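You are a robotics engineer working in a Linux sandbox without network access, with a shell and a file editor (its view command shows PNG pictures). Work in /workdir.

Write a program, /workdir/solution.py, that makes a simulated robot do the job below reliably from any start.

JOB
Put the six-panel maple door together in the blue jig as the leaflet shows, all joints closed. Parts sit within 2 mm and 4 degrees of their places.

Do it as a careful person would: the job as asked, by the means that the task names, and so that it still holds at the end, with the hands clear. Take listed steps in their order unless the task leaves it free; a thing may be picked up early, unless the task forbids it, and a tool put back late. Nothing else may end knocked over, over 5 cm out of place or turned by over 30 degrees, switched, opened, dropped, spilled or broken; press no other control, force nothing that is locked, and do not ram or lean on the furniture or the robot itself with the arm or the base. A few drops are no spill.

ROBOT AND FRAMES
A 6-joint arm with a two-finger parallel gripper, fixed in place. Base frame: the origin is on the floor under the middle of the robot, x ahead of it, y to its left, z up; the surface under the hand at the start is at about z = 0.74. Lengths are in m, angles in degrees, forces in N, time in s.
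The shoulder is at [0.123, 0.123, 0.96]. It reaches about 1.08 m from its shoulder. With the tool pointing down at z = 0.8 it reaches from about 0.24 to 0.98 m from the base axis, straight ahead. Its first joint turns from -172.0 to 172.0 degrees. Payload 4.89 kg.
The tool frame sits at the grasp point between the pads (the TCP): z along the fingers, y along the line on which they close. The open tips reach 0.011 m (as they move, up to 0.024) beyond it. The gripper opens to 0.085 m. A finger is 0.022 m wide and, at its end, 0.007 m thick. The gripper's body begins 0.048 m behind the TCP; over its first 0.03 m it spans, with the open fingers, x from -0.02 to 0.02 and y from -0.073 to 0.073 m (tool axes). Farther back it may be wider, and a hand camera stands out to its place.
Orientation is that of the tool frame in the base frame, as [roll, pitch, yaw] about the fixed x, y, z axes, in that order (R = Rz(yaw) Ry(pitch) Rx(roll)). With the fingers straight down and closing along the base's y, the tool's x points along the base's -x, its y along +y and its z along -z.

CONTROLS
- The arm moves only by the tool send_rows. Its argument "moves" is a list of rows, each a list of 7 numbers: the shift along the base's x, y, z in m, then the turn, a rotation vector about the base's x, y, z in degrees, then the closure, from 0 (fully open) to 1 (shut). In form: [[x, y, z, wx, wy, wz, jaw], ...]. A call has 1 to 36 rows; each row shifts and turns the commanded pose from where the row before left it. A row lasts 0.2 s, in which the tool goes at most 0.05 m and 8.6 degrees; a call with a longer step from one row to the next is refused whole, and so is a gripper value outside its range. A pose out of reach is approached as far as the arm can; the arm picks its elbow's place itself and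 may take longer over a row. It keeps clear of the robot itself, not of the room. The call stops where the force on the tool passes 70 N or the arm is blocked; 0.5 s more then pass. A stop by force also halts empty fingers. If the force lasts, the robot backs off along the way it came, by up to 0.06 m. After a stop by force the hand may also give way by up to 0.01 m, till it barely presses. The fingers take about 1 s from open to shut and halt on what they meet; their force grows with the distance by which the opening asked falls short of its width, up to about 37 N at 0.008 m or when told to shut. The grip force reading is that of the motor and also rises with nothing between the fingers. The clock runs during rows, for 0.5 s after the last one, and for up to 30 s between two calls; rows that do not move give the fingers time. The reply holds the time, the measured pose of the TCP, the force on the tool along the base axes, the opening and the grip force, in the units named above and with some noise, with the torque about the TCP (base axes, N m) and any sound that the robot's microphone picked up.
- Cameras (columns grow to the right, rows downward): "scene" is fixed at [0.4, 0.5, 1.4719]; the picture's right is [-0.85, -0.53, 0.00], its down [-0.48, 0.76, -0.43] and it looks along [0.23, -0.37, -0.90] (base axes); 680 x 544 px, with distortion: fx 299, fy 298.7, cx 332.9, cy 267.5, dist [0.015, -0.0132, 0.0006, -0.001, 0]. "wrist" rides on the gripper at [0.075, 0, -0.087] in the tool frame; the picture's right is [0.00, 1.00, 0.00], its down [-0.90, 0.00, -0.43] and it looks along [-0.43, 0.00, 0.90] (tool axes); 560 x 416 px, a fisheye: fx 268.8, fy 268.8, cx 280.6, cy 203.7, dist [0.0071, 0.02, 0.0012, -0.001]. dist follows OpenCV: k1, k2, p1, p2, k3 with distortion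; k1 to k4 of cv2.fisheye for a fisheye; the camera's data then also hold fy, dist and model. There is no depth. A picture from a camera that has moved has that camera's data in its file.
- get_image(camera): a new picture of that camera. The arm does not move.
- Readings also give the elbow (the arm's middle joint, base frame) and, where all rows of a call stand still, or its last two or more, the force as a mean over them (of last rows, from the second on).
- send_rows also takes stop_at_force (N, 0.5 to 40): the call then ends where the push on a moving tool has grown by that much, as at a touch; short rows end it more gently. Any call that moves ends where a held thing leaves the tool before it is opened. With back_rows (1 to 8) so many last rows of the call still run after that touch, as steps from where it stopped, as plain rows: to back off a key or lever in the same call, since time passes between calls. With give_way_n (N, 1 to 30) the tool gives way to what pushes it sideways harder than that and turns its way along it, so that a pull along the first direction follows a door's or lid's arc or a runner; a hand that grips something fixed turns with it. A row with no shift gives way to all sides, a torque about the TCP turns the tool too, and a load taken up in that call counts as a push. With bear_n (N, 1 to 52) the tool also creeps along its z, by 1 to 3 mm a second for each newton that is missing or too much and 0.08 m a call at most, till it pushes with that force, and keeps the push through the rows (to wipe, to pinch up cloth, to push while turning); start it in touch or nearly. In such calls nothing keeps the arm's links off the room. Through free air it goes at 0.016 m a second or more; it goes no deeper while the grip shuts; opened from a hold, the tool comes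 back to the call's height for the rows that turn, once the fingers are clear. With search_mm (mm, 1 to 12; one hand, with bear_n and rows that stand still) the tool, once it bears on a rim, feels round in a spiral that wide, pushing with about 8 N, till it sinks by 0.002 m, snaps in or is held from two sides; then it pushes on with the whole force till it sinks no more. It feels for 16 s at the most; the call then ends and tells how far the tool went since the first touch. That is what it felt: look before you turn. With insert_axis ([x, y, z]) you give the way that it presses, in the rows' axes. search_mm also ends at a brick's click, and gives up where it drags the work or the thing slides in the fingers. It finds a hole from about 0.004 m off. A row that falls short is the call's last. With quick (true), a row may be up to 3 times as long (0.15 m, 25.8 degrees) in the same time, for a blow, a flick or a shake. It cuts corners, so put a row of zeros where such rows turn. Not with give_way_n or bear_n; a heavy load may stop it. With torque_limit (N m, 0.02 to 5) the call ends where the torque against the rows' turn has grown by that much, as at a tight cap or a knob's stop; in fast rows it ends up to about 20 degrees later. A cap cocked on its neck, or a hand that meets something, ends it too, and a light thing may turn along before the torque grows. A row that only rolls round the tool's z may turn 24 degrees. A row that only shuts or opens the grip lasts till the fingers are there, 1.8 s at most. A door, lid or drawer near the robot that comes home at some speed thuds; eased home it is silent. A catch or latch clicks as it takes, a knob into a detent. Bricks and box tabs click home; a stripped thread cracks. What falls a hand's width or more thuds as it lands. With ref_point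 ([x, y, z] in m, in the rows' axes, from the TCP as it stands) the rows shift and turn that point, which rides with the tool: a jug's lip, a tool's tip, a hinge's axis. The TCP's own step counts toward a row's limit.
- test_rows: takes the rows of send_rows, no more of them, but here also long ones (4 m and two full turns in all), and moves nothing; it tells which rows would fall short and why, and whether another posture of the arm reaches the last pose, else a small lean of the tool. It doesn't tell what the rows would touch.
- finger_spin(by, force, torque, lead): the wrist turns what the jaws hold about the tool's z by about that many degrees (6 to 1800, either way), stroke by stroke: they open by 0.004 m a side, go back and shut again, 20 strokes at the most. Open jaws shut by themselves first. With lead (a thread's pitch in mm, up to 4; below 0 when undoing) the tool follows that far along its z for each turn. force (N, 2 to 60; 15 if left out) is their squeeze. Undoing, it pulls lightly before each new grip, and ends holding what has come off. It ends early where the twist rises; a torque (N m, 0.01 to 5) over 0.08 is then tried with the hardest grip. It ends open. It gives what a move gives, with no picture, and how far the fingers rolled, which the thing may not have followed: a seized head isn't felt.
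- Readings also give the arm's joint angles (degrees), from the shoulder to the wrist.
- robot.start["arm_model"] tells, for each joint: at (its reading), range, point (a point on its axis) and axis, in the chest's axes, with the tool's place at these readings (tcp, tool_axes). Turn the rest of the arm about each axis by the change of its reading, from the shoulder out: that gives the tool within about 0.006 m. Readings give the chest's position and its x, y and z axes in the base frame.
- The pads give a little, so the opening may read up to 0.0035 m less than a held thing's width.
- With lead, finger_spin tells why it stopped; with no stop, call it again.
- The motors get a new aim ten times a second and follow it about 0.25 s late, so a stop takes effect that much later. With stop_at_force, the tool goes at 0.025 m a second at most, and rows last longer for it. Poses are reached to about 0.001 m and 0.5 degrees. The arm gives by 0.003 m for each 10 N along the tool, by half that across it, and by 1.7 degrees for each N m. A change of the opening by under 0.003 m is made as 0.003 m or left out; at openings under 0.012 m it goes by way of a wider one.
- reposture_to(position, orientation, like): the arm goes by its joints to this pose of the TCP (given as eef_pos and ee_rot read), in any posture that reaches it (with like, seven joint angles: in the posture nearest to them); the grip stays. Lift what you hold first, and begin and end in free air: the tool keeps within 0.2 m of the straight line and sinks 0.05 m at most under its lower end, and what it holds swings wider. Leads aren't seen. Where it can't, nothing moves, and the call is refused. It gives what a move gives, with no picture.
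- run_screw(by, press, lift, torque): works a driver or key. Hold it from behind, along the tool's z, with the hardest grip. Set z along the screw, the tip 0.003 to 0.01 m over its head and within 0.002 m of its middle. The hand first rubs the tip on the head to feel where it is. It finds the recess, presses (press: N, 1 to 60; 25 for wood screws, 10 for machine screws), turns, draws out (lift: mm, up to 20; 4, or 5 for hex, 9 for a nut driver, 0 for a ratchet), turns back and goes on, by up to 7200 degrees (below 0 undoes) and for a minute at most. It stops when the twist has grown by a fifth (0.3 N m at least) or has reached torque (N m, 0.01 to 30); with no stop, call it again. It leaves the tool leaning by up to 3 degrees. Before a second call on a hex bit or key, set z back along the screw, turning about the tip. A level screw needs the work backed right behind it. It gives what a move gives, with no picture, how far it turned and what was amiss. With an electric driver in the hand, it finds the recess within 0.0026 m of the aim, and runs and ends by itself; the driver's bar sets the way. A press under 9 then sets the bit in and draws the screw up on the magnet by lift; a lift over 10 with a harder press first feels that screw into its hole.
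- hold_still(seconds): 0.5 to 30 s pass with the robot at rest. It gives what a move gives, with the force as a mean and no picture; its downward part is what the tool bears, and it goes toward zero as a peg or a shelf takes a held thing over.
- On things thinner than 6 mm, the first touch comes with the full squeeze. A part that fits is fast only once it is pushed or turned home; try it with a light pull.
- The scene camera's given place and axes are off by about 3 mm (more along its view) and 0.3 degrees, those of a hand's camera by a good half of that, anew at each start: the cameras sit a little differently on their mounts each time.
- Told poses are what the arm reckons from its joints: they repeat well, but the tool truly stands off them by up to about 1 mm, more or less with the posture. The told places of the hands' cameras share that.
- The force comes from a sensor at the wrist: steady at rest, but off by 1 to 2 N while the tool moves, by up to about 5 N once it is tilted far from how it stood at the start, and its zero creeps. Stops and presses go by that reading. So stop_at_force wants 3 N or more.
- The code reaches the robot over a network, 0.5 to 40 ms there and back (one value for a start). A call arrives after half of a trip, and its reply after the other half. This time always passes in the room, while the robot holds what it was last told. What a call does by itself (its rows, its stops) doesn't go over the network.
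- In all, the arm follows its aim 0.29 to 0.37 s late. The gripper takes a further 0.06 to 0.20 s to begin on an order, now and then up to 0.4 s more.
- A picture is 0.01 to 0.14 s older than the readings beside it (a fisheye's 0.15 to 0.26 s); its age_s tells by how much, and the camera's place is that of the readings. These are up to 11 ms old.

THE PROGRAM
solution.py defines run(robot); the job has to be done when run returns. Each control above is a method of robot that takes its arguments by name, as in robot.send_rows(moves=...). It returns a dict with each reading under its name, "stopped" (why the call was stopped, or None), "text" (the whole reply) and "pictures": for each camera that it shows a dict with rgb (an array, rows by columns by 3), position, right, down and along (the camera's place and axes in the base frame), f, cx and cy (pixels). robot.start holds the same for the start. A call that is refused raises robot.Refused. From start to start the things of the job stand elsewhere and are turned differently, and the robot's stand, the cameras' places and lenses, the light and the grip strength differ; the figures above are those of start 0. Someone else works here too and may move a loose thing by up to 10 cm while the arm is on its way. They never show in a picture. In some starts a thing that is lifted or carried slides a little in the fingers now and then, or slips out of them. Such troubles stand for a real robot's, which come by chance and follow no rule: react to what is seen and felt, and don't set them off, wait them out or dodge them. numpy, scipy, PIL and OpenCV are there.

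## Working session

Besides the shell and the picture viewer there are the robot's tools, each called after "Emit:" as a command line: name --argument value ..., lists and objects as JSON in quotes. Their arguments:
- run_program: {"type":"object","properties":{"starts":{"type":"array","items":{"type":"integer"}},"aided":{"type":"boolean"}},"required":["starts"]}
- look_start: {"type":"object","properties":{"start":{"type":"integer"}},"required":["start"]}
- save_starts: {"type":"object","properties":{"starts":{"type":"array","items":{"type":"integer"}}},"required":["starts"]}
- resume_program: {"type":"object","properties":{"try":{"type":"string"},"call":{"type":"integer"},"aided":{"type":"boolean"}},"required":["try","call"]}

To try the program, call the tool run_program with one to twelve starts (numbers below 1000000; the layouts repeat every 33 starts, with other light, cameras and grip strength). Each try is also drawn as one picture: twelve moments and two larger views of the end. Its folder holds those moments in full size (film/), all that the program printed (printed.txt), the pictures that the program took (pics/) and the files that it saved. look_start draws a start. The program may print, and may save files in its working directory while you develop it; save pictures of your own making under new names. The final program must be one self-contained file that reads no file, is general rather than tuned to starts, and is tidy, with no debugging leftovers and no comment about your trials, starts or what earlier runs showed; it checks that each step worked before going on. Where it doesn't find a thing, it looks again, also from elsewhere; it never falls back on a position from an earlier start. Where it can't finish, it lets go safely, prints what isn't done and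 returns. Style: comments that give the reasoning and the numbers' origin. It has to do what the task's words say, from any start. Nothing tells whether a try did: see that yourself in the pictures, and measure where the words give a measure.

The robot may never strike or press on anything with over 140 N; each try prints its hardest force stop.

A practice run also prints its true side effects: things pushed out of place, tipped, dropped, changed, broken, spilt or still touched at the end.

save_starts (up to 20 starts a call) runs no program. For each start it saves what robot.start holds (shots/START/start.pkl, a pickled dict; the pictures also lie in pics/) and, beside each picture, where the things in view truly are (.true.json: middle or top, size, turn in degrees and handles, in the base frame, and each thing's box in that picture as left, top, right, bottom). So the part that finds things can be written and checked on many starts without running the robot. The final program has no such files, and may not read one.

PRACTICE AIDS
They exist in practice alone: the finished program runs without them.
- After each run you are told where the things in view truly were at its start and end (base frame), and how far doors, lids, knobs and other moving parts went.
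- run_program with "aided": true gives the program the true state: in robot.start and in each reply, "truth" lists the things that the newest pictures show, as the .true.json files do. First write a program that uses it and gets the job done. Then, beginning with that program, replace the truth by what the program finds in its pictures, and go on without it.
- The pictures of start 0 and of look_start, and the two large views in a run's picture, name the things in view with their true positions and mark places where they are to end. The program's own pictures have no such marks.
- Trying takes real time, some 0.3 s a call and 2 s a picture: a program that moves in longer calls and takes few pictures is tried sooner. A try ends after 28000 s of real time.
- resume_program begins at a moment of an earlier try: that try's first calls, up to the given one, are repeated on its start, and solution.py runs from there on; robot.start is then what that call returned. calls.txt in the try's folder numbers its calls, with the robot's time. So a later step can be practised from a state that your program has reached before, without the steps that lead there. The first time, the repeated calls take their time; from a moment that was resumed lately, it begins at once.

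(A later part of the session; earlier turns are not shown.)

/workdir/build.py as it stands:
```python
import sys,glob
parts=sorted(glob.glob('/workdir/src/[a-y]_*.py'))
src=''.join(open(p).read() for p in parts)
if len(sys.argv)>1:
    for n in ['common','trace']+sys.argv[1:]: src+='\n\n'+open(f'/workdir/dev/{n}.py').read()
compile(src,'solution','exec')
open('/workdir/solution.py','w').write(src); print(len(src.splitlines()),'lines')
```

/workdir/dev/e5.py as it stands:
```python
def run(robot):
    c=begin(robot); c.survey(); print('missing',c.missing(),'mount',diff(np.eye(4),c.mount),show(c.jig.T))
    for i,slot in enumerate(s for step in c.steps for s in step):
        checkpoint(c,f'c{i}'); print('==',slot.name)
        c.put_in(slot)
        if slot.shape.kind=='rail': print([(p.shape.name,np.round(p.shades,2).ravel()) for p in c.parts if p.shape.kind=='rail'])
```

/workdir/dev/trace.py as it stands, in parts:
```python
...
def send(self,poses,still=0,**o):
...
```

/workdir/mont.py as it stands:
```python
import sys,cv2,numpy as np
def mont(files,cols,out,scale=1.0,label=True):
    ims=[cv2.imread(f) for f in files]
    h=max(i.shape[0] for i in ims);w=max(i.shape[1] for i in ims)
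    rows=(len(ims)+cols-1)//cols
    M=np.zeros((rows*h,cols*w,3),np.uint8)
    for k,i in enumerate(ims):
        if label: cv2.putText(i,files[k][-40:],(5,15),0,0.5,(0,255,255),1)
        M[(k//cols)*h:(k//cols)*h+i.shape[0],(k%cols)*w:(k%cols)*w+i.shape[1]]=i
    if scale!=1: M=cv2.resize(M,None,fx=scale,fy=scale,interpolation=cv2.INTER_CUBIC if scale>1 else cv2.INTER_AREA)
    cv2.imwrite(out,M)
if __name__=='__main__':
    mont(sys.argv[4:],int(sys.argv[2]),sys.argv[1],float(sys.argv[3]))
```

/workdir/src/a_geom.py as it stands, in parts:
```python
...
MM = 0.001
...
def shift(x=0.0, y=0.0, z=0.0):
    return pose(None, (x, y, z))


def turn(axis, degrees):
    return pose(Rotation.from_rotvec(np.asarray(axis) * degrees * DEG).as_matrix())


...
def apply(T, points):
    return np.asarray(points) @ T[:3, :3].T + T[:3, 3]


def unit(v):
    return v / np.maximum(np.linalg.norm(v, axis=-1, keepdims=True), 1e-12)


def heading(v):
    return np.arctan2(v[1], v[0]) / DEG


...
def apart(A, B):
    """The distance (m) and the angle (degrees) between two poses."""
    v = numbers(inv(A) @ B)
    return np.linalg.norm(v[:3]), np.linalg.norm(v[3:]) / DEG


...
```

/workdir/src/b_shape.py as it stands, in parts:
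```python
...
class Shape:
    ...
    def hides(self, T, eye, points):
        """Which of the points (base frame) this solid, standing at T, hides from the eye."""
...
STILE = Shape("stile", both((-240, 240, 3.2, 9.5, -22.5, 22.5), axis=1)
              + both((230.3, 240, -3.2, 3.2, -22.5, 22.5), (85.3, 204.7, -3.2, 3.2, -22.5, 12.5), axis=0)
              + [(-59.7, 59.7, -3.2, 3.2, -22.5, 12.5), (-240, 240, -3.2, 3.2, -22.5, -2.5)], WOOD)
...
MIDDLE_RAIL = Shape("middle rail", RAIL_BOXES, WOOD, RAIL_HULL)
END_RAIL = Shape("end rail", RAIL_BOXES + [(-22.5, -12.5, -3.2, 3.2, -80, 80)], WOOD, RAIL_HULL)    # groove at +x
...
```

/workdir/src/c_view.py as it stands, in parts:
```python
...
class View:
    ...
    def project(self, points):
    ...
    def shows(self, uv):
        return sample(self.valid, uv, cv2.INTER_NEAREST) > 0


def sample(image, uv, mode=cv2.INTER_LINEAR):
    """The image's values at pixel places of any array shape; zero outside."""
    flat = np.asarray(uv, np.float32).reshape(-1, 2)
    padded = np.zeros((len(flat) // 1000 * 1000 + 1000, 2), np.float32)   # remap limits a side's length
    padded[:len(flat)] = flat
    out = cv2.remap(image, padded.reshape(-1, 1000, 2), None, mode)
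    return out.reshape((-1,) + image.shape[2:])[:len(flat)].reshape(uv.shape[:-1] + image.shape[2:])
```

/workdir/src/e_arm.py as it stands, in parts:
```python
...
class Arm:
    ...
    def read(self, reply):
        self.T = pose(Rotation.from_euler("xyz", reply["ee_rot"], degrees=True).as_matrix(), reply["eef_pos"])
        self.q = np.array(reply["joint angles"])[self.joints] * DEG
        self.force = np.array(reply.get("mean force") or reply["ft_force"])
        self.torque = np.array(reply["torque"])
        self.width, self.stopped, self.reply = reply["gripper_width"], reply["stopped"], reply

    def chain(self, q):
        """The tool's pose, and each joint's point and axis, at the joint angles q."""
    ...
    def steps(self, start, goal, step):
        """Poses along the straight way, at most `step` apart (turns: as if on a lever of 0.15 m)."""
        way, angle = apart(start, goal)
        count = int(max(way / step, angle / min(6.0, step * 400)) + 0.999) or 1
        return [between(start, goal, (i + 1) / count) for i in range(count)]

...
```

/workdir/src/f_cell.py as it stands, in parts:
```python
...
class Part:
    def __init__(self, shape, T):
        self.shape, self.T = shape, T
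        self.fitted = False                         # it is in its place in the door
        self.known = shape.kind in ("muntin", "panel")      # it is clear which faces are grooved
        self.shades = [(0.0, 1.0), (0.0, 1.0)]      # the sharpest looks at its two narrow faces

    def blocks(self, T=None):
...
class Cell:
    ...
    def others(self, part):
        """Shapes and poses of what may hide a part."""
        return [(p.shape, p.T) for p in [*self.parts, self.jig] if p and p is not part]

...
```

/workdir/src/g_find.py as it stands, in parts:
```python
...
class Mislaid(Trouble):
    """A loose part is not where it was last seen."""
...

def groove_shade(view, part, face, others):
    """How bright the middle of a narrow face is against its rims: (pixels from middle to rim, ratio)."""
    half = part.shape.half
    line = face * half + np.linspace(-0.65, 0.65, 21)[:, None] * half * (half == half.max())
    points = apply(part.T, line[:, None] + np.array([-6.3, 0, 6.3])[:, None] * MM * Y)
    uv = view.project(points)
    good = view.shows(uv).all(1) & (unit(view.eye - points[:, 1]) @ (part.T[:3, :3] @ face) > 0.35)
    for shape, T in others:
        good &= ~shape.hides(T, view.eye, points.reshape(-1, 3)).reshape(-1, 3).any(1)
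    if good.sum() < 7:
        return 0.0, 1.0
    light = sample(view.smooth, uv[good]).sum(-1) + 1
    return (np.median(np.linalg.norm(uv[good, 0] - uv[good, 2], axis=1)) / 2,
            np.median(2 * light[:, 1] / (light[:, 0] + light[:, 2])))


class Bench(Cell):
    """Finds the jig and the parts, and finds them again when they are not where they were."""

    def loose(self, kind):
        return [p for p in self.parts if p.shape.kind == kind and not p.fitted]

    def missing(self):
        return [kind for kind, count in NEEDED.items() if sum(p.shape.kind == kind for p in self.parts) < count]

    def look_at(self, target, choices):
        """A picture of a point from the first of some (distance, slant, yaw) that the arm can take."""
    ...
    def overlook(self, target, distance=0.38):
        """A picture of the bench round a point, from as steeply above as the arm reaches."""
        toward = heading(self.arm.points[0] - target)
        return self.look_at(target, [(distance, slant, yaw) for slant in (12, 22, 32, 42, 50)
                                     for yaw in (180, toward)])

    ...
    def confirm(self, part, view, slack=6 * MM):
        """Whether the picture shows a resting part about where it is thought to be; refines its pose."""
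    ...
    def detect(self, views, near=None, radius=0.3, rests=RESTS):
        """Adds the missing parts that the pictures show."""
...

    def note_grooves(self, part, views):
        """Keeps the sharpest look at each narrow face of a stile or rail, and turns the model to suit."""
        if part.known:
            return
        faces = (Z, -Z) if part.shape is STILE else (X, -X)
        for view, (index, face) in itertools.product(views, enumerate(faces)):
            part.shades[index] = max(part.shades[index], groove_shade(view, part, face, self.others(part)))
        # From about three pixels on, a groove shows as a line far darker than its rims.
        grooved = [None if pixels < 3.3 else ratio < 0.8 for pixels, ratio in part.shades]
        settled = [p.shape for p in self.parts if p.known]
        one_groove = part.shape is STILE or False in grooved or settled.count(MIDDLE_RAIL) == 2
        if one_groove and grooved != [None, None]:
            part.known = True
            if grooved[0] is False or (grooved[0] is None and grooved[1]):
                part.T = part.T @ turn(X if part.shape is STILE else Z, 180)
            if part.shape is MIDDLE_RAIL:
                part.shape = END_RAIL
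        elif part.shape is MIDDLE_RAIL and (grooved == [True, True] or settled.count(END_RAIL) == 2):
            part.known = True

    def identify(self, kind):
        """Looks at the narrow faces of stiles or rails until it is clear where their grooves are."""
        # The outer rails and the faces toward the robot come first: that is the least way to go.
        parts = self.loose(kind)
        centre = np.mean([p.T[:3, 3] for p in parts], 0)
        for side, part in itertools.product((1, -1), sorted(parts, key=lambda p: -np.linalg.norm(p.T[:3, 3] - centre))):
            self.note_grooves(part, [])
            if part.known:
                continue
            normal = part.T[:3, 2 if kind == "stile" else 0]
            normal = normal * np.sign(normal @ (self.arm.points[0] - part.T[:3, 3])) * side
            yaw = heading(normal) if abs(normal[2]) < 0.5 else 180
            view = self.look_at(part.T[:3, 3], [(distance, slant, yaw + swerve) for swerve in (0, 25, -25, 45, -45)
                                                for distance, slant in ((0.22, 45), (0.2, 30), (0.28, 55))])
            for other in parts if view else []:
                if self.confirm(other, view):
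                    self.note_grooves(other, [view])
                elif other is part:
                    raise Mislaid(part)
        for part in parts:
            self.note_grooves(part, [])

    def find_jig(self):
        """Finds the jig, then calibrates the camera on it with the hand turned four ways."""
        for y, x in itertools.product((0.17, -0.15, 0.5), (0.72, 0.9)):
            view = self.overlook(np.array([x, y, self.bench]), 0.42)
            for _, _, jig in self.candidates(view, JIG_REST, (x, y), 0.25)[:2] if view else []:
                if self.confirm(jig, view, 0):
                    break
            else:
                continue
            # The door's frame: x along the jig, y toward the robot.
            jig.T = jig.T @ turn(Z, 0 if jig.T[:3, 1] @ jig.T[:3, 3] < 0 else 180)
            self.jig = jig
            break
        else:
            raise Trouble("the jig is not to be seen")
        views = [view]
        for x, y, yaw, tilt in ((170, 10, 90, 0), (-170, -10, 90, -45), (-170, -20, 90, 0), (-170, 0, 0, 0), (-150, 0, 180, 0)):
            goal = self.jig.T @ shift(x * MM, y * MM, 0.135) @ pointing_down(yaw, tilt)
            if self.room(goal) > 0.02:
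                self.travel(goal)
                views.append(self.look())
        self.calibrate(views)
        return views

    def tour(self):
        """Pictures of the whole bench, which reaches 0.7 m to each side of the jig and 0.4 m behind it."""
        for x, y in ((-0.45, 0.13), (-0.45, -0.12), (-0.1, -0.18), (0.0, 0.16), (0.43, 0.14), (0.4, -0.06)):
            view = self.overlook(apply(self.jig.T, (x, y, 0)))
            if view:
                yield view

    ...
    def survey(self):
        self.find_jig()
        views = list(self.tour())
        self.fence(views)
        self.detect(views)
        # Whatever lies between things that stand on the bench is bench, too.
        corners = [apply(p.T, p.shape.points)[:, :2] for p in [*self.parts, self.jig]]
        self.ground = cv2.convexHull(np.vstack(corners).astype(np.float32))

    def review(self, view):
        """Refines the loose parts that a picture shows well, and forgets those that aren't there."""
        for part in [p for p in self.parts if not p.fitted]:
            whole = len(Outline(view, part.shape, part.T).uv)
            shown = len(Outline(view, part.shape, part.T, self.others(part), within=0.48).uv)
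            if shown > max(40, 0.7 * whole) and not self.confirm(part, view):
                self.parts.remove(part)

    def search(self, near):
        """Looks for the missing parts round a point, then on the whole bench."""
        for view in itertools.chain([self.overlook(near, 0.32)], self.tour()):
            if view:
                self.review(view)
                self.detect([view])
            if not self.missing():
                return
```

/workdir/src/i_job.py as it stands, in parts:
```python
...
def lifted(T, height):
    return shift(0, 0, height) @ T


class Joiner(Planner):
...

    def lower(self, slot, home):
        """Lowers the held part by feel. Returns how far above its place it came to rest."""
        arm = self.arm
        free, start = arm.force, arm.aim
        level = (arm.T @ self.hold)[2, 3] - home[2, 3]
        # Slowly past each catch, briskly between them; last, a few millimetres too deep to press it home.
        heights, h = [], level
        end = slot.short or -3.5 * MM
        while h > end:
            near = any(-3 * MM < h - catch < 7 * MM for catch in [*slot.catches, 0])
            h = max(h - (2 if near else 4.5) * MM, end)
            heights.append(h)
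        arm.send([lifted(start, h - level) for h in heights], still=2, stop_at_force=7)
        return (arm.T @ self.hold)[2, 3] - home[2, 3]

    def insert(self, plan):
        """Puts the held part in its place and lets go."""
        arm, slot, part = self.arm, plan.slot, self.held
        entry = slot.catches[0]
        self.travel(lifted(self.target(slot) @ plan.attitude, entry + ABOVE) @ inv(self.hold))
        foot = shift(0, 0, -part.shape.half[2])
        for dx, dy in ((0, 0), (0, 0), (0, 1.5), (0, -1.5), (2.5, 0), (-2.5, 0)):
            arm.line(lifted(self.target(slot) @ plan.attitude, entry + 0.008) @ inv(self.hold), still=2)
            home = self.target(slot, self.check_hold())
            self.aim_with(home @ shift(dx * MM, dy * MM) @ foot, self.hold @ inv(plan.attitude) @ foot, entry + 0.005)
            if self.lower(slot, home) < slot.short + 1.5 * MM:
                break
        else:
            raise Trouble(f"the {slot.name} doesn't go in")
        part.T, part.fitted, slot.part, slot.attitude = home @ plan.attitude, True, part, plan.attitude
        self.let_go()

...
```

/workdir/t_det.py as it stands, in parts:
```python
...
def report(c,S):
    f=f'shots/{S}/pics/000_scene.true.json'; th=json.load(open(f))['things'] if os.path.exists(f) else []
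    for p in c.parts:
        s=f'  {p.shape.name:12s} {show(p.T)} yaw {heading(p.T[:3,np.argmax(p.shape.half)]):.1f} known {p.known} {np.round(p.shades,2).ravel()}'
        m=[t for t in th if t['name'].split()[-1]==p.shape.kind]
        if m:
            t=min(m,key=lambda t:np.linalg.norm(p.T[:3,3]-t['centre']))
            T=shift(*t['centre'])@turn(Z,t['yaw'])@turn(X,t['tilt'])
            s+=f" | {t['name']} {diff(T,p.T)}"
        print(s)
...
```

View /workdir/view/m.png

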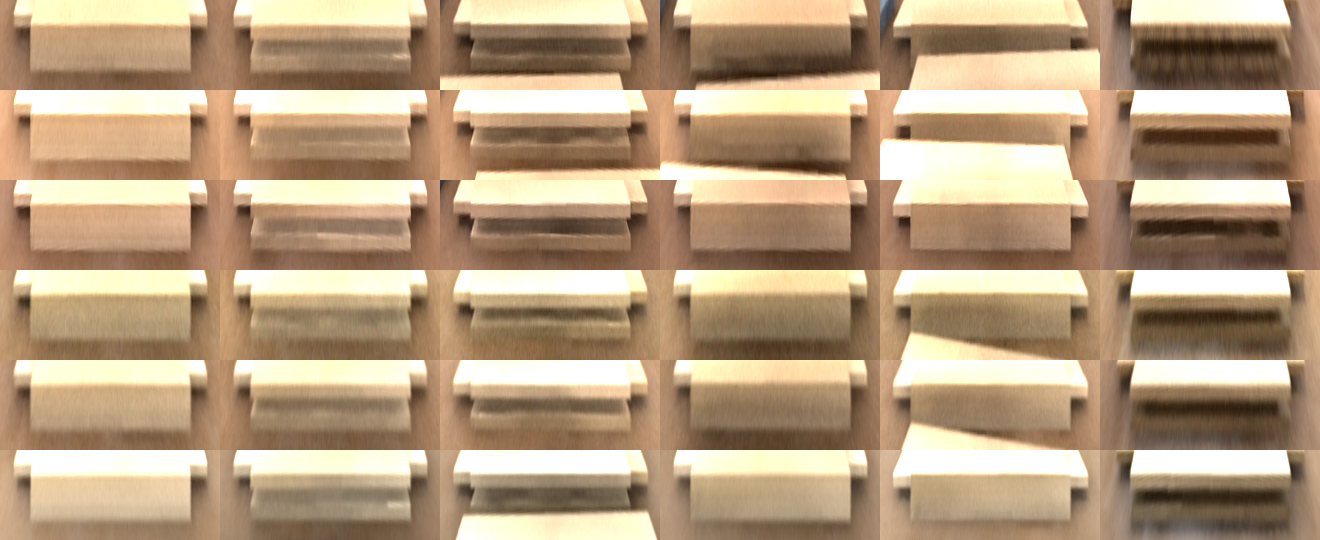

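```bash
cd /workdir && python3 - <<'EOF'
s=open('src/g_find.py').read()
old=s[s.index("def groove_shade("):s.index("class Bench(")]
new='''def is_grooved(view, part, face, others):
    """Whether a narrow face has a groove, or None if the picture doesn't settle it."""
    half = part.shape.half
    line = face * half + np.linspace(-0.65, 0.65, 21)[:, None] * half * (half == half.max())
    # The middle and the two lips; seen from the side, a groove is darkest just under its upper lip.
    across = np.array([-5.2, 0, 5.2, -7.5, 7.5]) + 0.6 * part.T[2, 1]
    points = apply(part.T, line[:, None] + across[:, None] * MM * Y)
    uv = view.project(points)
    good = view.shows(uv).all(1) & (unit(view.eye - points[:, 1]) @ (part.T[:3, :3] @ face) > 0.5)
    for shape, T in others:
        good &= ~shape.hides(T, view.eye, points.reshape(-1, 3)).reshape(points.shape[:2]).any(1)
    if good.sum() < 7 or np.median(np.linalg.norm(uv[good, 0] - uv[good, 2], axis=1)) < 7:     # pixels
        return None
    light = sample(view.smooth, uv[good]).sum(-1) + 1
    # A plain face is evenly shaded; a groove is a fifth darker than its lips or more.
    ratio = np.median(2 * light[:, 1] / (light[:, 0] + light[:, 2]))
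    return None if 0.85 < ratio < 0.92 else bool(ratio < 0.9)


'''
s=s.replace(old,new)
old=s[s.index("    def note_grooves("):s.index("    def find_jig(")]
new='''    def note_grooves(self, part, views):
        """Reads the narrow faces of a stile or rail; once its grooves are clear, turns the model to suit."""
        if part.known:
            return
        faces, grooved = (Z, -Z) if part.shape is STILE else (X, -X), part.grooved
        for view, index in itertools.product(views, (0, 1)):
            if grooved[index] is None:
                grooved[index] = is_grooved(view, part, faces[index], self.others(part))
        settled = [p.shape for p in self.parts if p.known]
        one_groove = part.shape is STILE or False in grooved or settled.count(MIDDLE_RAIL) == 2
        if one_groove and grooved != [None, None]:
            part.known = True
            if grooved[0] is False or (grooved[0] is None and grooved[1]):
                part.T = part.T @ turn(X if part.shape is STILE else Z, 180)
            if part.shape is MIDDLE_RAIL:
                part.shape = END_RAIL
        elif part.shape is MIDDLE_RAIL and (grooved == [True, True] or settled.count(END_RAIL) == 2):
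            part.known = True

    def identify(self, kind):
        """Looks at the narrow faces of stiles or rails until it is clear where their grooves are."""
        # The outer rails and the faces toward the robot come first: that is the least way to go.
        parts = self.loose(kind)
        parts.sort(key=lambda p, all_parts=tuple(parts): -sum(apart(p.T, other.T)[0] for other in all_parts))
        for slant, side, part in itertools.product((50, 42), (1, -1), parts):
            self.note_grooves(part, [])
            normal = part.T[:3, 2 if kind == "stile" else 0]
            sign = side * np.sign(normal @ (self.arm.points[0] - part.T[:3, 3]))
            level = abs(normal[2]) > 0.5
            if part.known or (not level and part.grooved[int(sign < 0)] is not None):
                continue
            view = self.overlook(part.T[:3, 3], 0.25) if level else self.look_at(
                part.T[:3, 3], [(0.2, slant - less, heading(sign * normal) + swerve)
                                for swerve in (0, 25, -25, 45, -45) for less in (0, 12)])
            if view:
                if not self.confirm(part, view):
                    raise Mislaid(part)
                self.note_grooves(part, [view])
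        for part in parts:
            self.note_grooves(part, [])

'''
s=s.replace(old,new)
old=s[s.index("    def search(self"):]
new='''    def search(self, near=None):
        """Looks for the missing parts: round a point or round their kind, then on the whole bench."""
        for kind in self.missing():
            if near is None and self.loose(kind):
                near = np.mean([p.T[:3, 3] for p in self.loose(kind)], 0)
        first = [] if near is None else (self.overlook(near + offset, 0.32) for offset in (0 * X, 0.1 * X))
        for view in itertools.chain(first, self.tour()):
            if view:
                self.review(view)
                self.detect([view])
            if not self.missing():
                return
'''
s=s.replace(old,new)
s=s.replace('''        self.detect(views)
        # Whatever''','''        self.detect(views)
        if self.missing():
            self.search()
        # Whatever''')
open('src/g_find.py','w').write(s)
s=open('src/f_cell.py').read()
s=s.replace("        self.shades = [(0.0, 1.0), (0.0, 1.0)]      # the sharpest looks at its two narrow faces\n","        self.grooved = [None, None]                 # what its two narrow faces have shown\n")
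open('src/f_cell.py','w').write(s)

s=open('src/i_job.py').read()
old=s[s.index("    def lower(self"):s.index("    def insert(self")]
new='''    def lower(self, slot, home):
        """Lowers the held part by feel. Returns how far above its place it came to rest."""
        arm = self.arm
        force, torque = arm.force, arm.torque       # what the sensor reads in free air
        # It halts just past each catch; last, it aims too deep by what the arm gives under 8 N.
        for stop in [*(c - 4 * MM for c in slot.catches if c > slot.short + 4 * MM), slot.short or -3.5 * MM]:
            way = (arm.aim @ self.hold)[2, 3] - home[2, 3] - stop
            # The last 12 mm go slowly, since a stop takes a third of a second to act.
            depths = way - np.r_[np.arange(way, 12 * MM, -5 * MM)[1:], np.arange(min(way - 2 * MM, 12 * MM), 0, -2 * MM), 0]
            if not arm.send([lifted(arm.aim, -depth) for depth in depths], still=2, stop_at_force=7):
                break
            for _ in range(6 if stop > 0 else 0):
                push, twist = home[:3, :3].T @ (arm.force - force), home[:3, 1] @ (arm.torque - torque)
                # The arm gives 0.15 mm for each newton across: go that way, to where nothing pushes.
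                give = push * [1, 1, 0] * 0.15 * MM * (np.hypot(*push[:2]) > 2)
                # An end of the lower stile that hangs on its stop shows as a torque, long before a force.
                if slot in self.steps[0] and abs(twist) > 0.12:
                    give += np.sign(twist) * 0.6 * MM * X
                if not give.any():
                    break
                arm.line(shift(*home[:3, :3] @ give) @ arm.aim, still=2)
        return (arm.T @ self.hold)[2, 3] - home[2, 3]

'''
s=s.replace(old,new)
open('src/i_job.py','w').write(s)
s=open('dev/e5.py').read()
s=s.replace("np.round(p.shades,2).ravel()","p.grooved")
open('dev/e5.py','w').write(s)
s=open('t_det.py').read()
s=s.replace("{np.round(p.shades,2).ravel()}","{p.grooved}")
open('t_det.py','w').write(s)
EOF
python3 t_det.py 1 2 | grep -E "stile|rail" | cut -c1-120; python3 build.py e5
```

```text
  stile        [556.4 139.1 763.5] yaw 92.5 known True [None, False] | maple stile [ 0.96 -0.41 -1.49][  0.    -0.   179
  stile        [656.7 144.5 763.5] yaw 94.9 known True [None, True] | maple stile [-0.54 -0.67  1.49][-0.    0.   -0.14]
  middle rail  [744.7 565.6 750.5] yaw 90.0 known False [None, None] | middle rail [-0.25  1.49 -0.56][  -0.   -179.97  
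  middle rail  [825.7 596.4 750.5] yaw 78.5 known False [None, None] | end rail [-0.34  1.49 -0.31][  -0.   -179.45   -0
  middle rail  [676.  593.5 750.5] yaw 88.1 known False [None, None] | middle rail [-0.05  1.49 -0.52][   0.   -179.91  
  middle rail  [585.8 595.  750.5] yaw 82.3 known False [None, None] | end rail [ 0.62  1.49 -1.13][   0.   -179.72   -0
  stile        [558.6 229.5 762.5] yaw 94.1 known True [None, False] | maple stile [-0.56  0.31 -0.48][  0.    -0.   179
  stile        [651.8 190.8 762.5] yaw 88.6 known True [None, True] | maple stile [ 0.2  -1.16  0.48][ -0.    -0.   179.
  middle rail  [555.1 700.8 749.5] yaw 93.7 known False [None, None] | end rail [-0.87  0.48  0.11][ -0.   179.67   0.  
  middle rail  [846.1 685.  749.5] yaw 80.7 known False [None, None] | end rail [-0.89  0.48  0.1 ][ -0.   179.69   0.  
  middle rail  [748.9 647.8 749.5] yaw 95.2 known False [None, None] | middle rail [-1.15  0.48  0.1 ][   0.   -179.78  
  middle rail  [645.1 650.1 749.5] yaw 100.1 known False [None, None] | middle rail [-0.89  0.48 -0.27][   0.   -179.93 
1408 lines
```

Emit:
run_program --starts '[0]' --aided true

```text
start 0: the program crashed; ended at 523 s after 256 calls; force stops 0; side effects: frame muntin is still touched; picture: runs/018_start0/film.png
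truly, at the start (base frame, m): maple stile middle [0.65, 0.19, 0.762], turned -87.0 degrees; maple stile middle [0.52, 0.194, 0.762], turned -92.0 degrees; end rail middle [0.508, 0.56, 0.749], turned 3.0 degrees; middle rail middle [0.626, 0.596, 0.749], turned 2.0 degrees; middle rail middle [0.702, 0.578, 0.749], turned 0.0 degrees; end rail middle [0.774, 0.563, 0.749], turned -2.0 degrees; door panel middle [0.533, -0.215, 0.79], turned -90.0 degrees; door panel middle [0.573, -0.215, 0.79], turned -90.0 degrees; door panel middle [0.613, -0.215, 0.79], turned -90.0 degrees; door panel middle [0.653, -0.216, 0.79], turned -90.0 degrees; door panel middle [0.693, -0.216, 0.79], turned -90.0 degrees; door panel middle [0.733, -0.216, 0.79], turned -90.0 degrees; maple muntin middle [0.937, -0.146, 0.755], turned -32.0 degrees; maple muntin middle [0.589, -0.344, 0.755], turned 2.0 degrees; maple muntin middle [0.761, -0.356, 0.755], turned 37.0 degrees; panel holder middle [0.633, -0.216, 0.752], turned -90.0 degrees
truly, at the end (base frame, m): maple stile middle [0.74, 0.15, 0.774], turned -90.0 degrees; maple stile middle [0.52, 0.194, 0.762], turned -92.0 degrees; end rail middle [0.739, 0.368, 0.877], turned -90.0 degrees; middle rail middle [0.74, 0.223, 0.877], turned 90.0 degrees; middle rail middle [0.74, 0.078, 0.877], turned 90.0 degrees; end rail middle [0.74, -0.068, 0.877], turned 90.0 degrees; door panel middle [0.533, -0.215, 0.79], turned -90.0 degrees; door panel middle [0.573, -0.215, 0.79], turned -90.0 degrees; door panel middle [0.613, -0.215, 0.79], turned -90.0 degrees; door panel middle [0.739, 0.295, 0.829], turned -90.0 degrees; door panel middle [0.74, 0.151, 0.829], turned -90.0 degrees; door panel middle [0.74, 0.004, 0.829],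 turned -90.0 degrees; maple muntin middle [0.74, 0.006, 0.91], turned -90.0 degrees; maple muntin middle [0.589, -0.344, 0.755], turned 2.0 degrees; maple muntin middle [0.761, -0.356, 0.755], turned 37.0 degrees; panel holder middle [0.633, -0.216, 0.752], turned -90.0 degrees
 w 18.8  
   [246] lower<insert<put_in err [ 0.1  0.4 -0.5] part [-142.4    0.7  217.7] F [-0.4 -0.2 -0.1] Tq [-0.01 -0.02  0.03] w 18.8  
   [247] lower<insert<put_in err [ 0.2  0.3 54.2] part [-142.3    0.5  195.8] F [-0.5 -0.1 -0.5] Tq [ 0.02 -0.05  0.02] w 18.8 stopped in row 7: the force on the tool changed by as much as was asked; the commanded pose now lies on the row's line, as far along as the tool got 
   [248] insert<put_in err [0.3 0.8 0.2] part [-144.7    1.5  264.1] F [-0.2  0.  -0.4] Tq [ 0.03 -0.01  0.  ] w 18.8  
   [249] fit check_hold<insert<put_in muntin [-0.39 -0.15  0.15][-0.01 -0.51 -0.08] sup 0.15 n 28 sig [0.4 0.1 0.5][0.3 0.8 0.2]
   [249] fit target<insert<put_in end rail [0. 0. 0.][0. 0. 0.] sup 0.00 n 0 sig [0.7 0.7 0.2][0.2 0.1 0.1]
   [249] fit target<insert<put_in middle rail [-0.12  0.01  0.06][-0.01  0.   -0.02] sup 0.85 n 55 sig [0.2 0.2 0.2][0.2 0.1 0.1]
   [250] aim_with<insert<put_in err [0.  0.6 0.1] part [-147.3    1.1  261.1] F [ 0.4 -0.5 -0.6] Tq [ 0.07  0.07 -0.  ] w 18.8  
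   [251] aim_with<insert<put_in err [0.2 1.1 0.1] part [-147.3    1.1  261.1] F [ 0.6 -0.4 -0.6] Tq [ 0.06  0.07 -0.  ] w 18.8  
   [252] aim_with<insert<put_in err [0.1 0.5 0.2] part [-147.6    0.   261.2] F [-0.  -0.4 -0.2] Tq [ 0.03 -0.01  0.  ] w 18.8  
   [253] lower<insert<put_in err [0.1 0.7 0.6] part [-147.6    0.2  252.6] F [-0.2 -0.3 -0.3] Tq [-0.01 -0.04  0.01] w 18.8  
   [254] lower<insert<put_in err [0.2 0.6 0.2] part [-147.5    0.1  228.3] F [-0.  -0.2 -0.3] Tq [0.01 0.01 0.02] w 18.8  
   [255] lower<insert<put_in err [0.4 0.5 0.5] part [-147.3    0.   218.6] F [-0.3 -0.  -0.2] Tq [-0.01 -0.02  0.02] w 18.8  
   [256] lower<insert<put_in err [ 0.4 -0.3 24.7] part [-147.4   -0.8  166.2] F [ 0.1  0.2 -0.1] Tq [-0.02  0.01  0.01] w 18.8 stopped in row 13: the force on the tool changed by as much as was asked; the commanded pose now lies on the row's line, as far along as the tool got 
Traceback (most recent call last):
  File "solution.py", line 1407, in run
    c.put_in(slot)
    ~~~~~~~~^^^^^^
  File "solution.py", line 1298, in put_in
    self.insert(plan)
    ~~~~~~~~~~~^^^^^^
  File "solution.py", line 1269, in insert
    raise Trouble(f"the {slot.name} doesn't go in")
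<run_path>.Trouble: the muntin doesn't go in
```

```bash
cd /workdir; awk '/CHECKPOINT c5/,0' runs/018_start0/printed.txt | sed 's/<put_in//; s/stopped in row.*/STOP/' | cut -c1-170 | awk 'NR<=38 || /CHECK|==/ || NR>95' | head -120; ls runs/018_start0/z* | xargs -n1 basename | tr '\n' ' '
```

```text
CHECKPOINT c5 call 134 clock 264.1
== lower panel
   [135] pick err [0.4 0.2 0.3] F [-1.   0.4 -0.2] Tq [ 0.   -0.18  0.1 ] w 23.6  
   [137] fit rest_fit<confirm<pick panel [ 0.2  -0.21 -0.15][ 0.   -0.   -0.09] sup 1.00 n 62 sig [0.2 0.1 0.5][0.  0.  0.1]
   [138] pick err [ 0.3 -0.1  0.6] F [-0.3 -0.7 -0.2] Tq [0.06 0.   0.03] w 23.6  
   [139] fit rest_fit<confirm<pick panel [ 0.44  0.03 -0.25][-0. -0. -0.] sup 1.00 n 62 sig [0.2 0.1 0.5][0.  0.  0.1]
   [140] aim_with<pick err [-0.2 -0.1  0.6] F [-0.2 -0.5  0. ] Tq [ 0.05 -0.02  0.04] w 23.6  
   [141] pick err [ 0.  -0.   0.2] F [ 0.2 -0.5 -0.3] Tq [0.05 0.02 0.03] w 23.6  
   [142] pick err [ 0.  -0.   0.2] F [ 0.1 -0.4 -0.1] Tq [ 0.02 -0.01  0.03] w 5.6  
   [143] carry<pick err [ 0.  -0.   0.5] part [-366.1    6.5  110. ] F [ 0.1 -0.1 -0.9] Tq [0.01 0.01 0.01] w 5.6  
   [145] insert err [0.1 0.5 0.4] part [-144.9    1.5  291.3] F [ 0.  -0.2 -0.7] Tq [-0.01  0.03  0.01] w 5.6  
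   [146] fit check_hold<insert panel [-0.26 -0.08 -0.02][-0.13  0.25  0.03] sup 0.25 n 39 sig [0.4 0.2 0.5][0.1 0.4 0.2]
   [146] fit target<insert end rail [0. 0. 0.][0. 0. 0.] sup 0.00 n 0 sig [0.7 0.7 0.2][0.2 0.1 0.1]
   [146] fit target<insert middle rail [ 0.61 -0.14  0.03][ 0.01 -0.02  0.03] sup 0.88 n 58 sig [0.2 0.3 0.2][0.2 0.1 0.1]
   [147] aim_with<insert err [0.4 0.5 0.3] part [-145.2    1.4  288.2] F [-0.2 -0.5 -0.5] Tq [ 0.03 -0.03  0.01] w 5.6  
   [148] lower<insert err [0.7 0.5 0.7] part [-144.9    1.4  279.6] F [-0.3 -0.8 -0.2] Tq [ 0.12 -0.03  0.04] w 5.6  
   [149] lower<insert err [0.5 0.6 0.7] part [-145.1    1.4  255.6] F [-0.4 -0.4 -0.3] Tq [ 0.05 -0.07  0.05] w 5.6  
   [151] lower<insert err [-0.  -0.3  0.9] part [-145.6    0.5   96.8] F [ 0.  -0.3 -0.7] Tq [ 0.03 -0.01  0.04] w 5.6  
   [152] let_go<insert err [ 0.1 -0.3  0.9] part [-145.5    0.5   96.8] F [-0.  -0.2 -0.5] Tq [0.01 0.02 0.05] w 20.0  
   [153] let_go<insert err [ 0.3  0.5 -0. ] F [ 0.2 -0.3 -1.1] Tq [0.03 0.01 0.02] w 20.0  
   [155] fit inspect<_run_code panel [-0.   -0.01 -0.48][0.02 0.06 0.  ] sup 0.98 n 49 sig [1.  0.4 0.3][0.2 0.2 0.2]
CHECKPOINT c6 call 155 clock 313.1
== lower panel
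   [156] pick err [0.4 0.3 0.3] F [-1.  -0.1 -0.4] Tq [ 0.03 -0.17  0.07] w 24.0  
   [158] fit rest_fit<confirm<pick panel [ 0.03 -0.48 -0.28][ 0.    0.   -0.12] sup 1.00 n 62 sig [0.3 0.1 0.4][0.  0.  0.1]
   [159] pick err [0.8 0.1 0.3] F [-0.1 -0.2 -0. ] Tq [0.06 0.03 0.02] w 24.0  
   [160] fit rest_fit<confirm<pick panel [ 0.35 -0.02 -0.22][ 0.    0.   -0.09] sup 0.95 n 59 sig [0.3 0.1 0.5][0.  0.  0.1]
   [161] aim_with<pick err [0.4 0.1 0.4] F [ 0.1 -0.2  0.3] Tq [0.03 0.04 0.02] w 24.0  
   [162] pick err [0.2 0.1 0.1] F [ 0.2 -0.1  0.3] Tq [ 0.    0.02 -0.  ] w 24.0  
   [163] pick err [0.2 0.1 0. ] F [0.1 0.1 0.2] Tq [0. 0. 0.] w 5.6  
   [164] carry<pick err [0.5 0.3 0.2] part [-365.2   47.1  109.9] F [ 0.1  0.2 -1.5] Tq [-0.03  0.01  0.02] w 5.6  
   [166] insert err [0.3 0.1 0.2] part [  0.1   0.4 291.1] F [-0.2 -0.4 -0.9] Tq [ 0.02 -0.03  0.01] w 5.6  
   [167] fit check_hold<insert panel [-0.09  0.21 -0.08][-0.18  1.33  0.37] sup 0.45 n 46 sig [0.3 0.1 0.5][0.1 0.8 0.1]
   [167] fit target<insert middle rail [0.22 0.07 0.02][-0.03 -0.   -0.  ] sup 0.63 n 55 sig [0.2 0.3 0.2][0.2 0.1 0.1]
   [167] fit target<insert middle rail [0. 0. 0.][0. 0. 0.] sup 0.00 n 0 sig [0.7 0.7 0.2][0.2 0.1 0.1]
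   [168] aim_with<insert err [ 0.7 -0.1  0.8] part [  0.5   0.6 288.7] F [ 0.3  0.1 -0.5] Tq [-0.01  0.07  0.02] w 5.6  
   [169] aim_with<insert err [0.3 0.1 0.4] part [ -0.8   0.9 288.3] F [ 0.7 -0.1 -0.5] Tq [-0.01  0.08  0.02] w 5.6  
   [170] lower<insert err [0.1 0.3 0.1] part [ -1.    1.1 279. ] F [ 0.2  0.3 -0.8] Tq [-0.05  0.02  0.01] w 5.6  
CHECKPOINT c7 call 177 clock 362.6
== lower panel
CHECKPOINT c8 call 199 clock 414.9
== muntin
   [225] lower<insert err [ 0.2  0.3 54.9] part [-144.9    0.5  196.4] F [-0.3 -0.3 -0.7] Tq [ 0.04 -0.06  0.02] w 18.8 STOP
   [226] insert err [-0.2 -0.2  0.3] part [-145.4    0.3  264.3] F [-0.3  0.4 -0.6] Tq [-0.04 -0.04  0.01] w 18.8  
   [227] fit check_hold<insert muntin [-1.01  0.06  0.71][ 0.2   0.81 -0.21] sup 0.16 n 38 sig [0.2 0.1 0.4][0.3 0.4 0.1]
   [227] fit target<insert end rail [0. 0. 0.][0. 0. 0.] sup 0.00 n 0 sig [0.7 0.7 0.2][0.2 0.1 0.1]
   [227] fit target<insert middle rail [-0.23  0.39  0.07][0.06 0.01 0.01] sup 0.91 n 58 sig [0.2 0.3 0.2][0.2 0.1 0.1]
   [228] aim_with<insert err [ 0.1 -0.3  0.2] part [-145.1    1.9  261.2] F [-0.5 -0.1 -0.3] Tq [-0.01 -0.07  0.03] w 18.8  
   [229] lower<insert err [-0.1 -0.1  0.4] part [-145.3    2.1  252.4] F [-0.1  0.2 -0.3] Tq [-0.07 -0.05  0.02] w 18.8  
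   [230] lower<insert err [-0.2 -0.6  0.4] part [-145.4    1.5  228.5] F [-0.4  0.3 -0.2] Tq [-0.03 -0.09  0.01] w 18.8  
   [231] lower<insert err [-0.1 -0.4  0.4] part [-145.3    1.7  218.5] F [-0.3 -0.   0.3] Tq [ 0.01 -0.05  0.01] w 18.8  
   [232] lower<insert err [ 0.1 -0.9 24.5] part [-145.2    1.1  166. ] F [-0.2  0.2  0.5] Tq [-0.04 -0.04  0.02] w 18.8 STOP
   [233] insert err [-0.5  1.4 -0.3] part [-145.4    2.1  263.7] F [ 0.1  0.5 -0.7] Tq [-0.08  0.    0.01] w 18.8  
   [234] fit check_hold<insert muntin [-0.65 -0.02  0.55][ 0.13  1.65 -0.12] sup 0.13 n 29 sig [0.3 0.1 0.4][0.3 0.5 0.1]
   [234] fit target<insert end rail [0. 0. 0.][0. 0. 0.] sup 0.00 n 0 sig [0.7 0.7 0.2][0.2 0.1 0.1]
   [234] fit target<insert middle rail [0.04 0.19 0.07][0.05 0.   0.01] sup 0.86 n 58 sig [0.2 0.2 0.2][0.2 0.1 0.1]
   [235] aim_with<insert err [-0.8  0.9  0.1] part [-145.7    0.3  261.1] F [-0.4 -0.2 -0.5] Tq [ 0.01 -0.08  0.02] w 18.8  
   [236] aim_with<insert err [-0.9  1.1 -0.1] part [-145.4   -0.4  260.9] F [-0.4  0.2 -0.6] Tq [-0.06 -0.05  0.02] w 18.8  
   [237] lower<insert err [-0.2  0.8 -0.6] part [-144.7   -0.7  251.4] F [-0.6 -0.1 -0. ] Tq [ 0.01 -0.09  0.03] w 18.8  
   [238] lower<insert err [-0.3  0.9  0.1] part [-144.8   -0.6  228.2] F [-0.1  0.1  0.2] Tq [-0.04 -0.01  0.03] w 18.8  
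   [239] lower<insert err [ 0.   0.4 -0.4] part [-144.5   -1.1  217.7] F [-0.3 -0.2  0.3] Tq [ 0.04 -0.05  0.04] w 18.8  
   [240] lower<insert err [-0.3  0.2 26.4] part [-144.8   -1.4  167.9] F [-0.2  0.   1.1] Tq [0.01 0.02 0.01] w 18.8 STOP
   [241] insert err [-0.1  1.2 -0.3] part [-145.1    1.9  263.7] F [-0.1  0.2 -0.8] Tq [-0.03 -0.05 -0.01] w 18.8  
   [242] fit check_hold<insert muntin [ 0.69 -0.04 -0.36][ 0.21 -1.73  0.85] sup 0.14 n 34 sig [0.2 0.1 0.4][0.3 0.5 0.1]
   [242] fit target<insert end rail [0. 0. 0.][0. 0. 0.] sup 0.00 n 0 sig [0.7 0.7 0.2][0.2 0.1 0.1]
   [242] fit target<insert middle rail [-0.11 -0.48  0.05][-0.02  0.01 -0.03] sup 0.88 n 57 sig [0.2 0.2 0.2][0.2 0.1 0.1]
   [243] aim_with<insert err [ 0.1  0.9 -0. ] part [-142.4    1.2  261. ] F [-0.4  0.1 -0.4] Tq [-0.07 -0.03  0.02] w 18.8  
   [244] lower<insert err [0.3 0.7 0. ] part [-142.2    1.   252.1] F [-0.1 -0.2  0.3] Tq [-0.02 -0.01  0.03] w 18.8  
   [245] lower<insert err [-0.   0.7 -0.2] part [-142.5    1.   228. ] F [ 0.2 -0.3  0.4] Tq [0.08 0.03 0.03] w 18.8  
   [246] lower<insert err [ 0.1  0.4 -0.5] part [-142.4    0.7  217.7] F [-0.4 -0.2 -0.1] Tq [-0.01 -0.02  0.03] w 18.8  
   [247] lower<insert err [ 0.2  0.3 54.2] part [-142.3    0.5  195.8] F [-0.5 -0.1 -0.5] Tq [ 0.02 -0.05  0.02] w 18.8 STOP
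   [248] insert err [0.3 0.8 0.2] part [-144.7    1.5  264.1] F [-0.2  0.  -0.4] Tq [ 0.03 -0.01  0.  ] w 18.8  
   [249] fit check_hold<insert muntin [-0.39 -0.15  0.15][-0.01 -0.51 -0.08] sup 0.15 n 28 sig [0.4 0.1 0.5][0.3 0.8 0.2]
   [249] fit target<insert end rail [0. 0. 0.][0. 0. 0.] sup 0.00 n 0 sig [0.7 0.7 0.2][0.2 0.1 0.1]
   [249] fit target<insert middle rail [-0.12  0.01  0.06][-0.01  0.   -0.02] sup 0.85 n 55 sig [0.2 0.2 0.2][0.2 0.1 0.1]
   [250] aim_with<insert err [0.  0.6 0.1] part [-147.3    1.1  261.1] F [ 0.4 -0.5 -0.6] Tq [ 0.07  0.07 -0.  ] w 18.8  
   [251] aim_with<insert err [0.2 1.1 0.1] part [-147.3    1.1  261.1] F [ 0.6 -0.4 -0.6] Tq [ 0.06  0.07 -0.  ] w 18.8  
   [252] aim_with<insert err [0.1 0.5 0.2] part [-147.6    0.   261.2] F [-0.  -0.4 -0.2] Tq [ 0.03 -0.01  0.  ] w 18.8  
   [253] lower<insert err [0.1 0.7 0.6] part [-147.6    0.2  252.6] F [-0.2 -0.3 -0.3] Tq [-0.01 -0.04  0.01] w 18.8  
   [254] lower<insert err [0.2 0.6 0.2] part [-147.5    0.1  228.3] F [-0.  -0.2 -0.3] Tq [0.01 0.01 0.02] w 18.8  
   [255] lower<insert err [0.4 0.5 0.5] part [-147.3    0.   218.6] F [-0.3 -0.  -0.2] Tq [-0.01 -0.02  0.02] w 18.8  
   [256] lower<insert err [ 0.4 -0.3 24.7] part [-147.4   -0.8  166.2] F [ 0.1  0.2 -0.1] Tq [-0.02  0.01  0.01] w 18.8 STOP
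Traceback (most recent call last):
  File "solution.py", line 1407, in run
    c.put_in(slot)
    ~~~~~~~~^^^^^^
  File "solution.py", line 1298, in put_in
    self.insert(plan)
    ~~~~~~~~~~~^^^^^^
  File "solution.py", line 1269, in insert
    raise Trouble(f"the {slot.name} doesn't go in")
<run_path>.Trouble: the muntin doesn't go in
z041_check_hold.png z048_inspect.png z066_check_hold.png z074_inspect.png z086_check_hold.png z094_inspect.png z106_check_hold.png z113_inspect.png z126_check_hold.png z134_inspect.png z146_check_hold.png z155_inspect.png z167_check_hold.png z177_inspect.png z190_check_hold.png z199_inspect.png z212_check_hold.png z220_check_hold.png z227_check_hold.png z234_check_hold.png z242_check_hold.png z249_check_hold.png 
```

```bash
cd /workdir && sed -n '/CHECKPOINT c8/,/\[226\]/p' runs/018_start0/printed.txt | sed 's/<put_in//; s/stopped in row.*/STOP/' | cut -c1-170; python3 mont.py view/m.png 2 0.7 runs/018_start0/z146_check_hold.png runs/018_start0/z212_check_hold.png runs/018_start0/z199_inspect.png runs/018_start0/z234_check_hold.png
```

```text
CHECKPOINT c8 call 199 clock 414.9
== muntin
   [200] pick err [ 0.6  0.3 -0.1] F [-0.6 -0.2 -0.4] Tq [ 0.04 -0.13  0.06] w 36.9  
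   [203] fit rest_fit<confirm<pick muntin [-0.56 -0.55 -0.33][-0.   -0.    0.04] sup 0.67 n 121 sig [0.1 0.  0.3][0.  0.  0.1]
   [203] fit rest_fit<confirm<pick muntin [-0.56 -0.55 -0.33][-0.   -0.    0.04] sup 0.67 n 121 sig [0.1 0.  0.3][0.  0.  0.1]
   [204] pick err [-0.1  0.3  0.1] F [-0.1 -0.2  0.1] Tq [-0.02 -0.03  0.  ] w 36.9  
   [205] fit rest_fit<confirm<pick muntin [-0.02  0.44 -0.79][ 0.   -0.01 -0.02] sup 0.79 n 123 sig [0.1 0.  0.3][0.  0.  0.1]
   [205] fit rest_fit<confirm<pick muntin [-0.02  0.44 -0.79][ 0.   -0.01 -0.02] sup 0.79 n 123 sig [0.1 0.  0.3][0.  0.  0.1]
   [206] aim_with<pick err [0.2 0.1 0.3] F [-0.1  0.2  0.3] Tq [0.01 0.01 0.01] w 36.9  
   [207] pick err [ 0.2 -0.2  0.3] F [-0.1  0.2  0.5] Tq [-0.03 -0.03  0.02] w 36.9  
   [208] pick err [ 0.2 -0.2  0.4] F [-0.   0.1  0.6] Tq [-0.04  0.01  0.02] w 18.8  
   [209] carry<pick err [ 0.2 -0.   0.8] part [-296.8 -197.6   75.5] F [-0.1 -0.1 -1.1] Tq [-0.   -0.01  0.  ] w 18.8  
   [211] insert err [ 0.4  0.2 -0.1] part [-144.9    1.   263.9] F [-0.2 -0.4 -0.5] Tq [ 0.02 -0.07  0.02] w 18.8  
   [212] fit check_hold<insert muntin [-0.02  0.03 -0.31][-0.14  0.25 -0.12] sup 0.62 n 113 sig [0.1 0.1 0.4][0.2 0.2 0.1]
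   [212] fit target<insert end rail [0. 0. 0.][0. 0. 0.] sup 0.00 n 0 sig [0.7 0.7 0.2][0.2 0.1 0.1]
   [212] fit target<insert middle rail [-0.36 -0.3   0.06][0.02 0.01 0.01] sup 0.83 n 53 sig [0.2 0.3 0.2][0.2 0.1 0.1]
   [213] aim_with<insert err [-0.   0.3  0.5] part [-145.1    1.1  261.5] F [-0.4 -0.   0.2] Tq [ 0.04 -0.06  0.02] w 18.8  
   [214] lower<insert err [0.2 0.2 0.2] part [-144.9    1.   252.2] F [-0.   0.2  0.1] Tq [-0.04 -0.05  0.  ] w 18.8  
   [215] lower<insert err [-0.3 -0.   2.7] part [-145.2    0.7  230.8] F [-1.1  0.2  5.4] Tq [-0.05 -0.37  0.02] w 18.8  
   [216] lower<insert err [-1.6 -0.5  4.5] part [-146.5    0.2  222.6] F [-2.4  0.4  7.7] Tq [-0.06 -0.36  0.04] w 18.8  
   [217] lower<insert err [-1.2 -0.6  4.3] part [-146.4    0.2  222.4] F [-2.3  0.3  7.4] Tq [-0.06 -0.36  0.03] w 18.8  
   [218] lower<insert err [-0.1 -0.2 21.4] part [-145.5    0.7  162.9] F [0.4 0.2 0.7] Tq [-0.06  0.08  0.02] w 18.8 STOP
   [219] insert err [-0.1  0.5  0.5] part [-145.2    1.2  264.5] F [ 0.  -0.1 -0.5] Tq [ 0.04  0.01 -0.01] w 18.8  
   [220] fit check_hold<insert muntin [ 0.04 -0.14  0.14][ 0.11  1.34 -0.32] sup 0.15 n 31 sig [0.3 0.1 0.4][0.4 0.5 0.1]
   [220] fit target<insert end rail [0. 0. 0.][0. 0. 0.] sup 0.00 n 0 sig [0.7 0.7 0.2][0.2 0.1 0.1]
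   [220] fit target<insert middle rail [ 0.02 -0.55  0.06][-0.06  0.    0.  ] sup 0.96 n 59 sig [0.2 0.2 0.2][0.2 0.1 0.1]
   [221] aim_with<insert err [0.2 0.1 0.5] part [-145.     0.5  261.5] F [-0.1  0.3 -0.5] Tq [-0.05 -0.07  0.02] w 18.8  
   [222] lower<insert err [0.3 0.  0.7] part [-144.9    0.3  252.7] F [-0.4 -0.4  0.2] Tq [ 0.07 -0.05  0.03] w 18.8  
   [223] lower<insert err [0.2 0.1 0.4] part [-145.     0.4  228.5] F [-0.3  0.2 -0.2] Tq [-0.03 -0.01  0.02] w 18.8  
   [224] lower<insert err [0.1 0.4 0.3] part [-145.1    0.7  218.4] F [-0.  -0.1 -0.2] Tq [ 0.03 -0.02  0.02] w 18.8  
   [225] lower<insert err [ 0.2  0.3 54.9] part [-144.9    0.5  196.4] F [-0.3 -0.3 -0.7] Tq [ 0.04 -0.06  0.02] w 18.8 STOP
   [226] insert err [-0.2 -0.2  0.3] part [-145.4    0.3  264.3] F [-0.3  0.4 -0.6] Tq [-0.04 -0.04  0.01] w 18.8  
```

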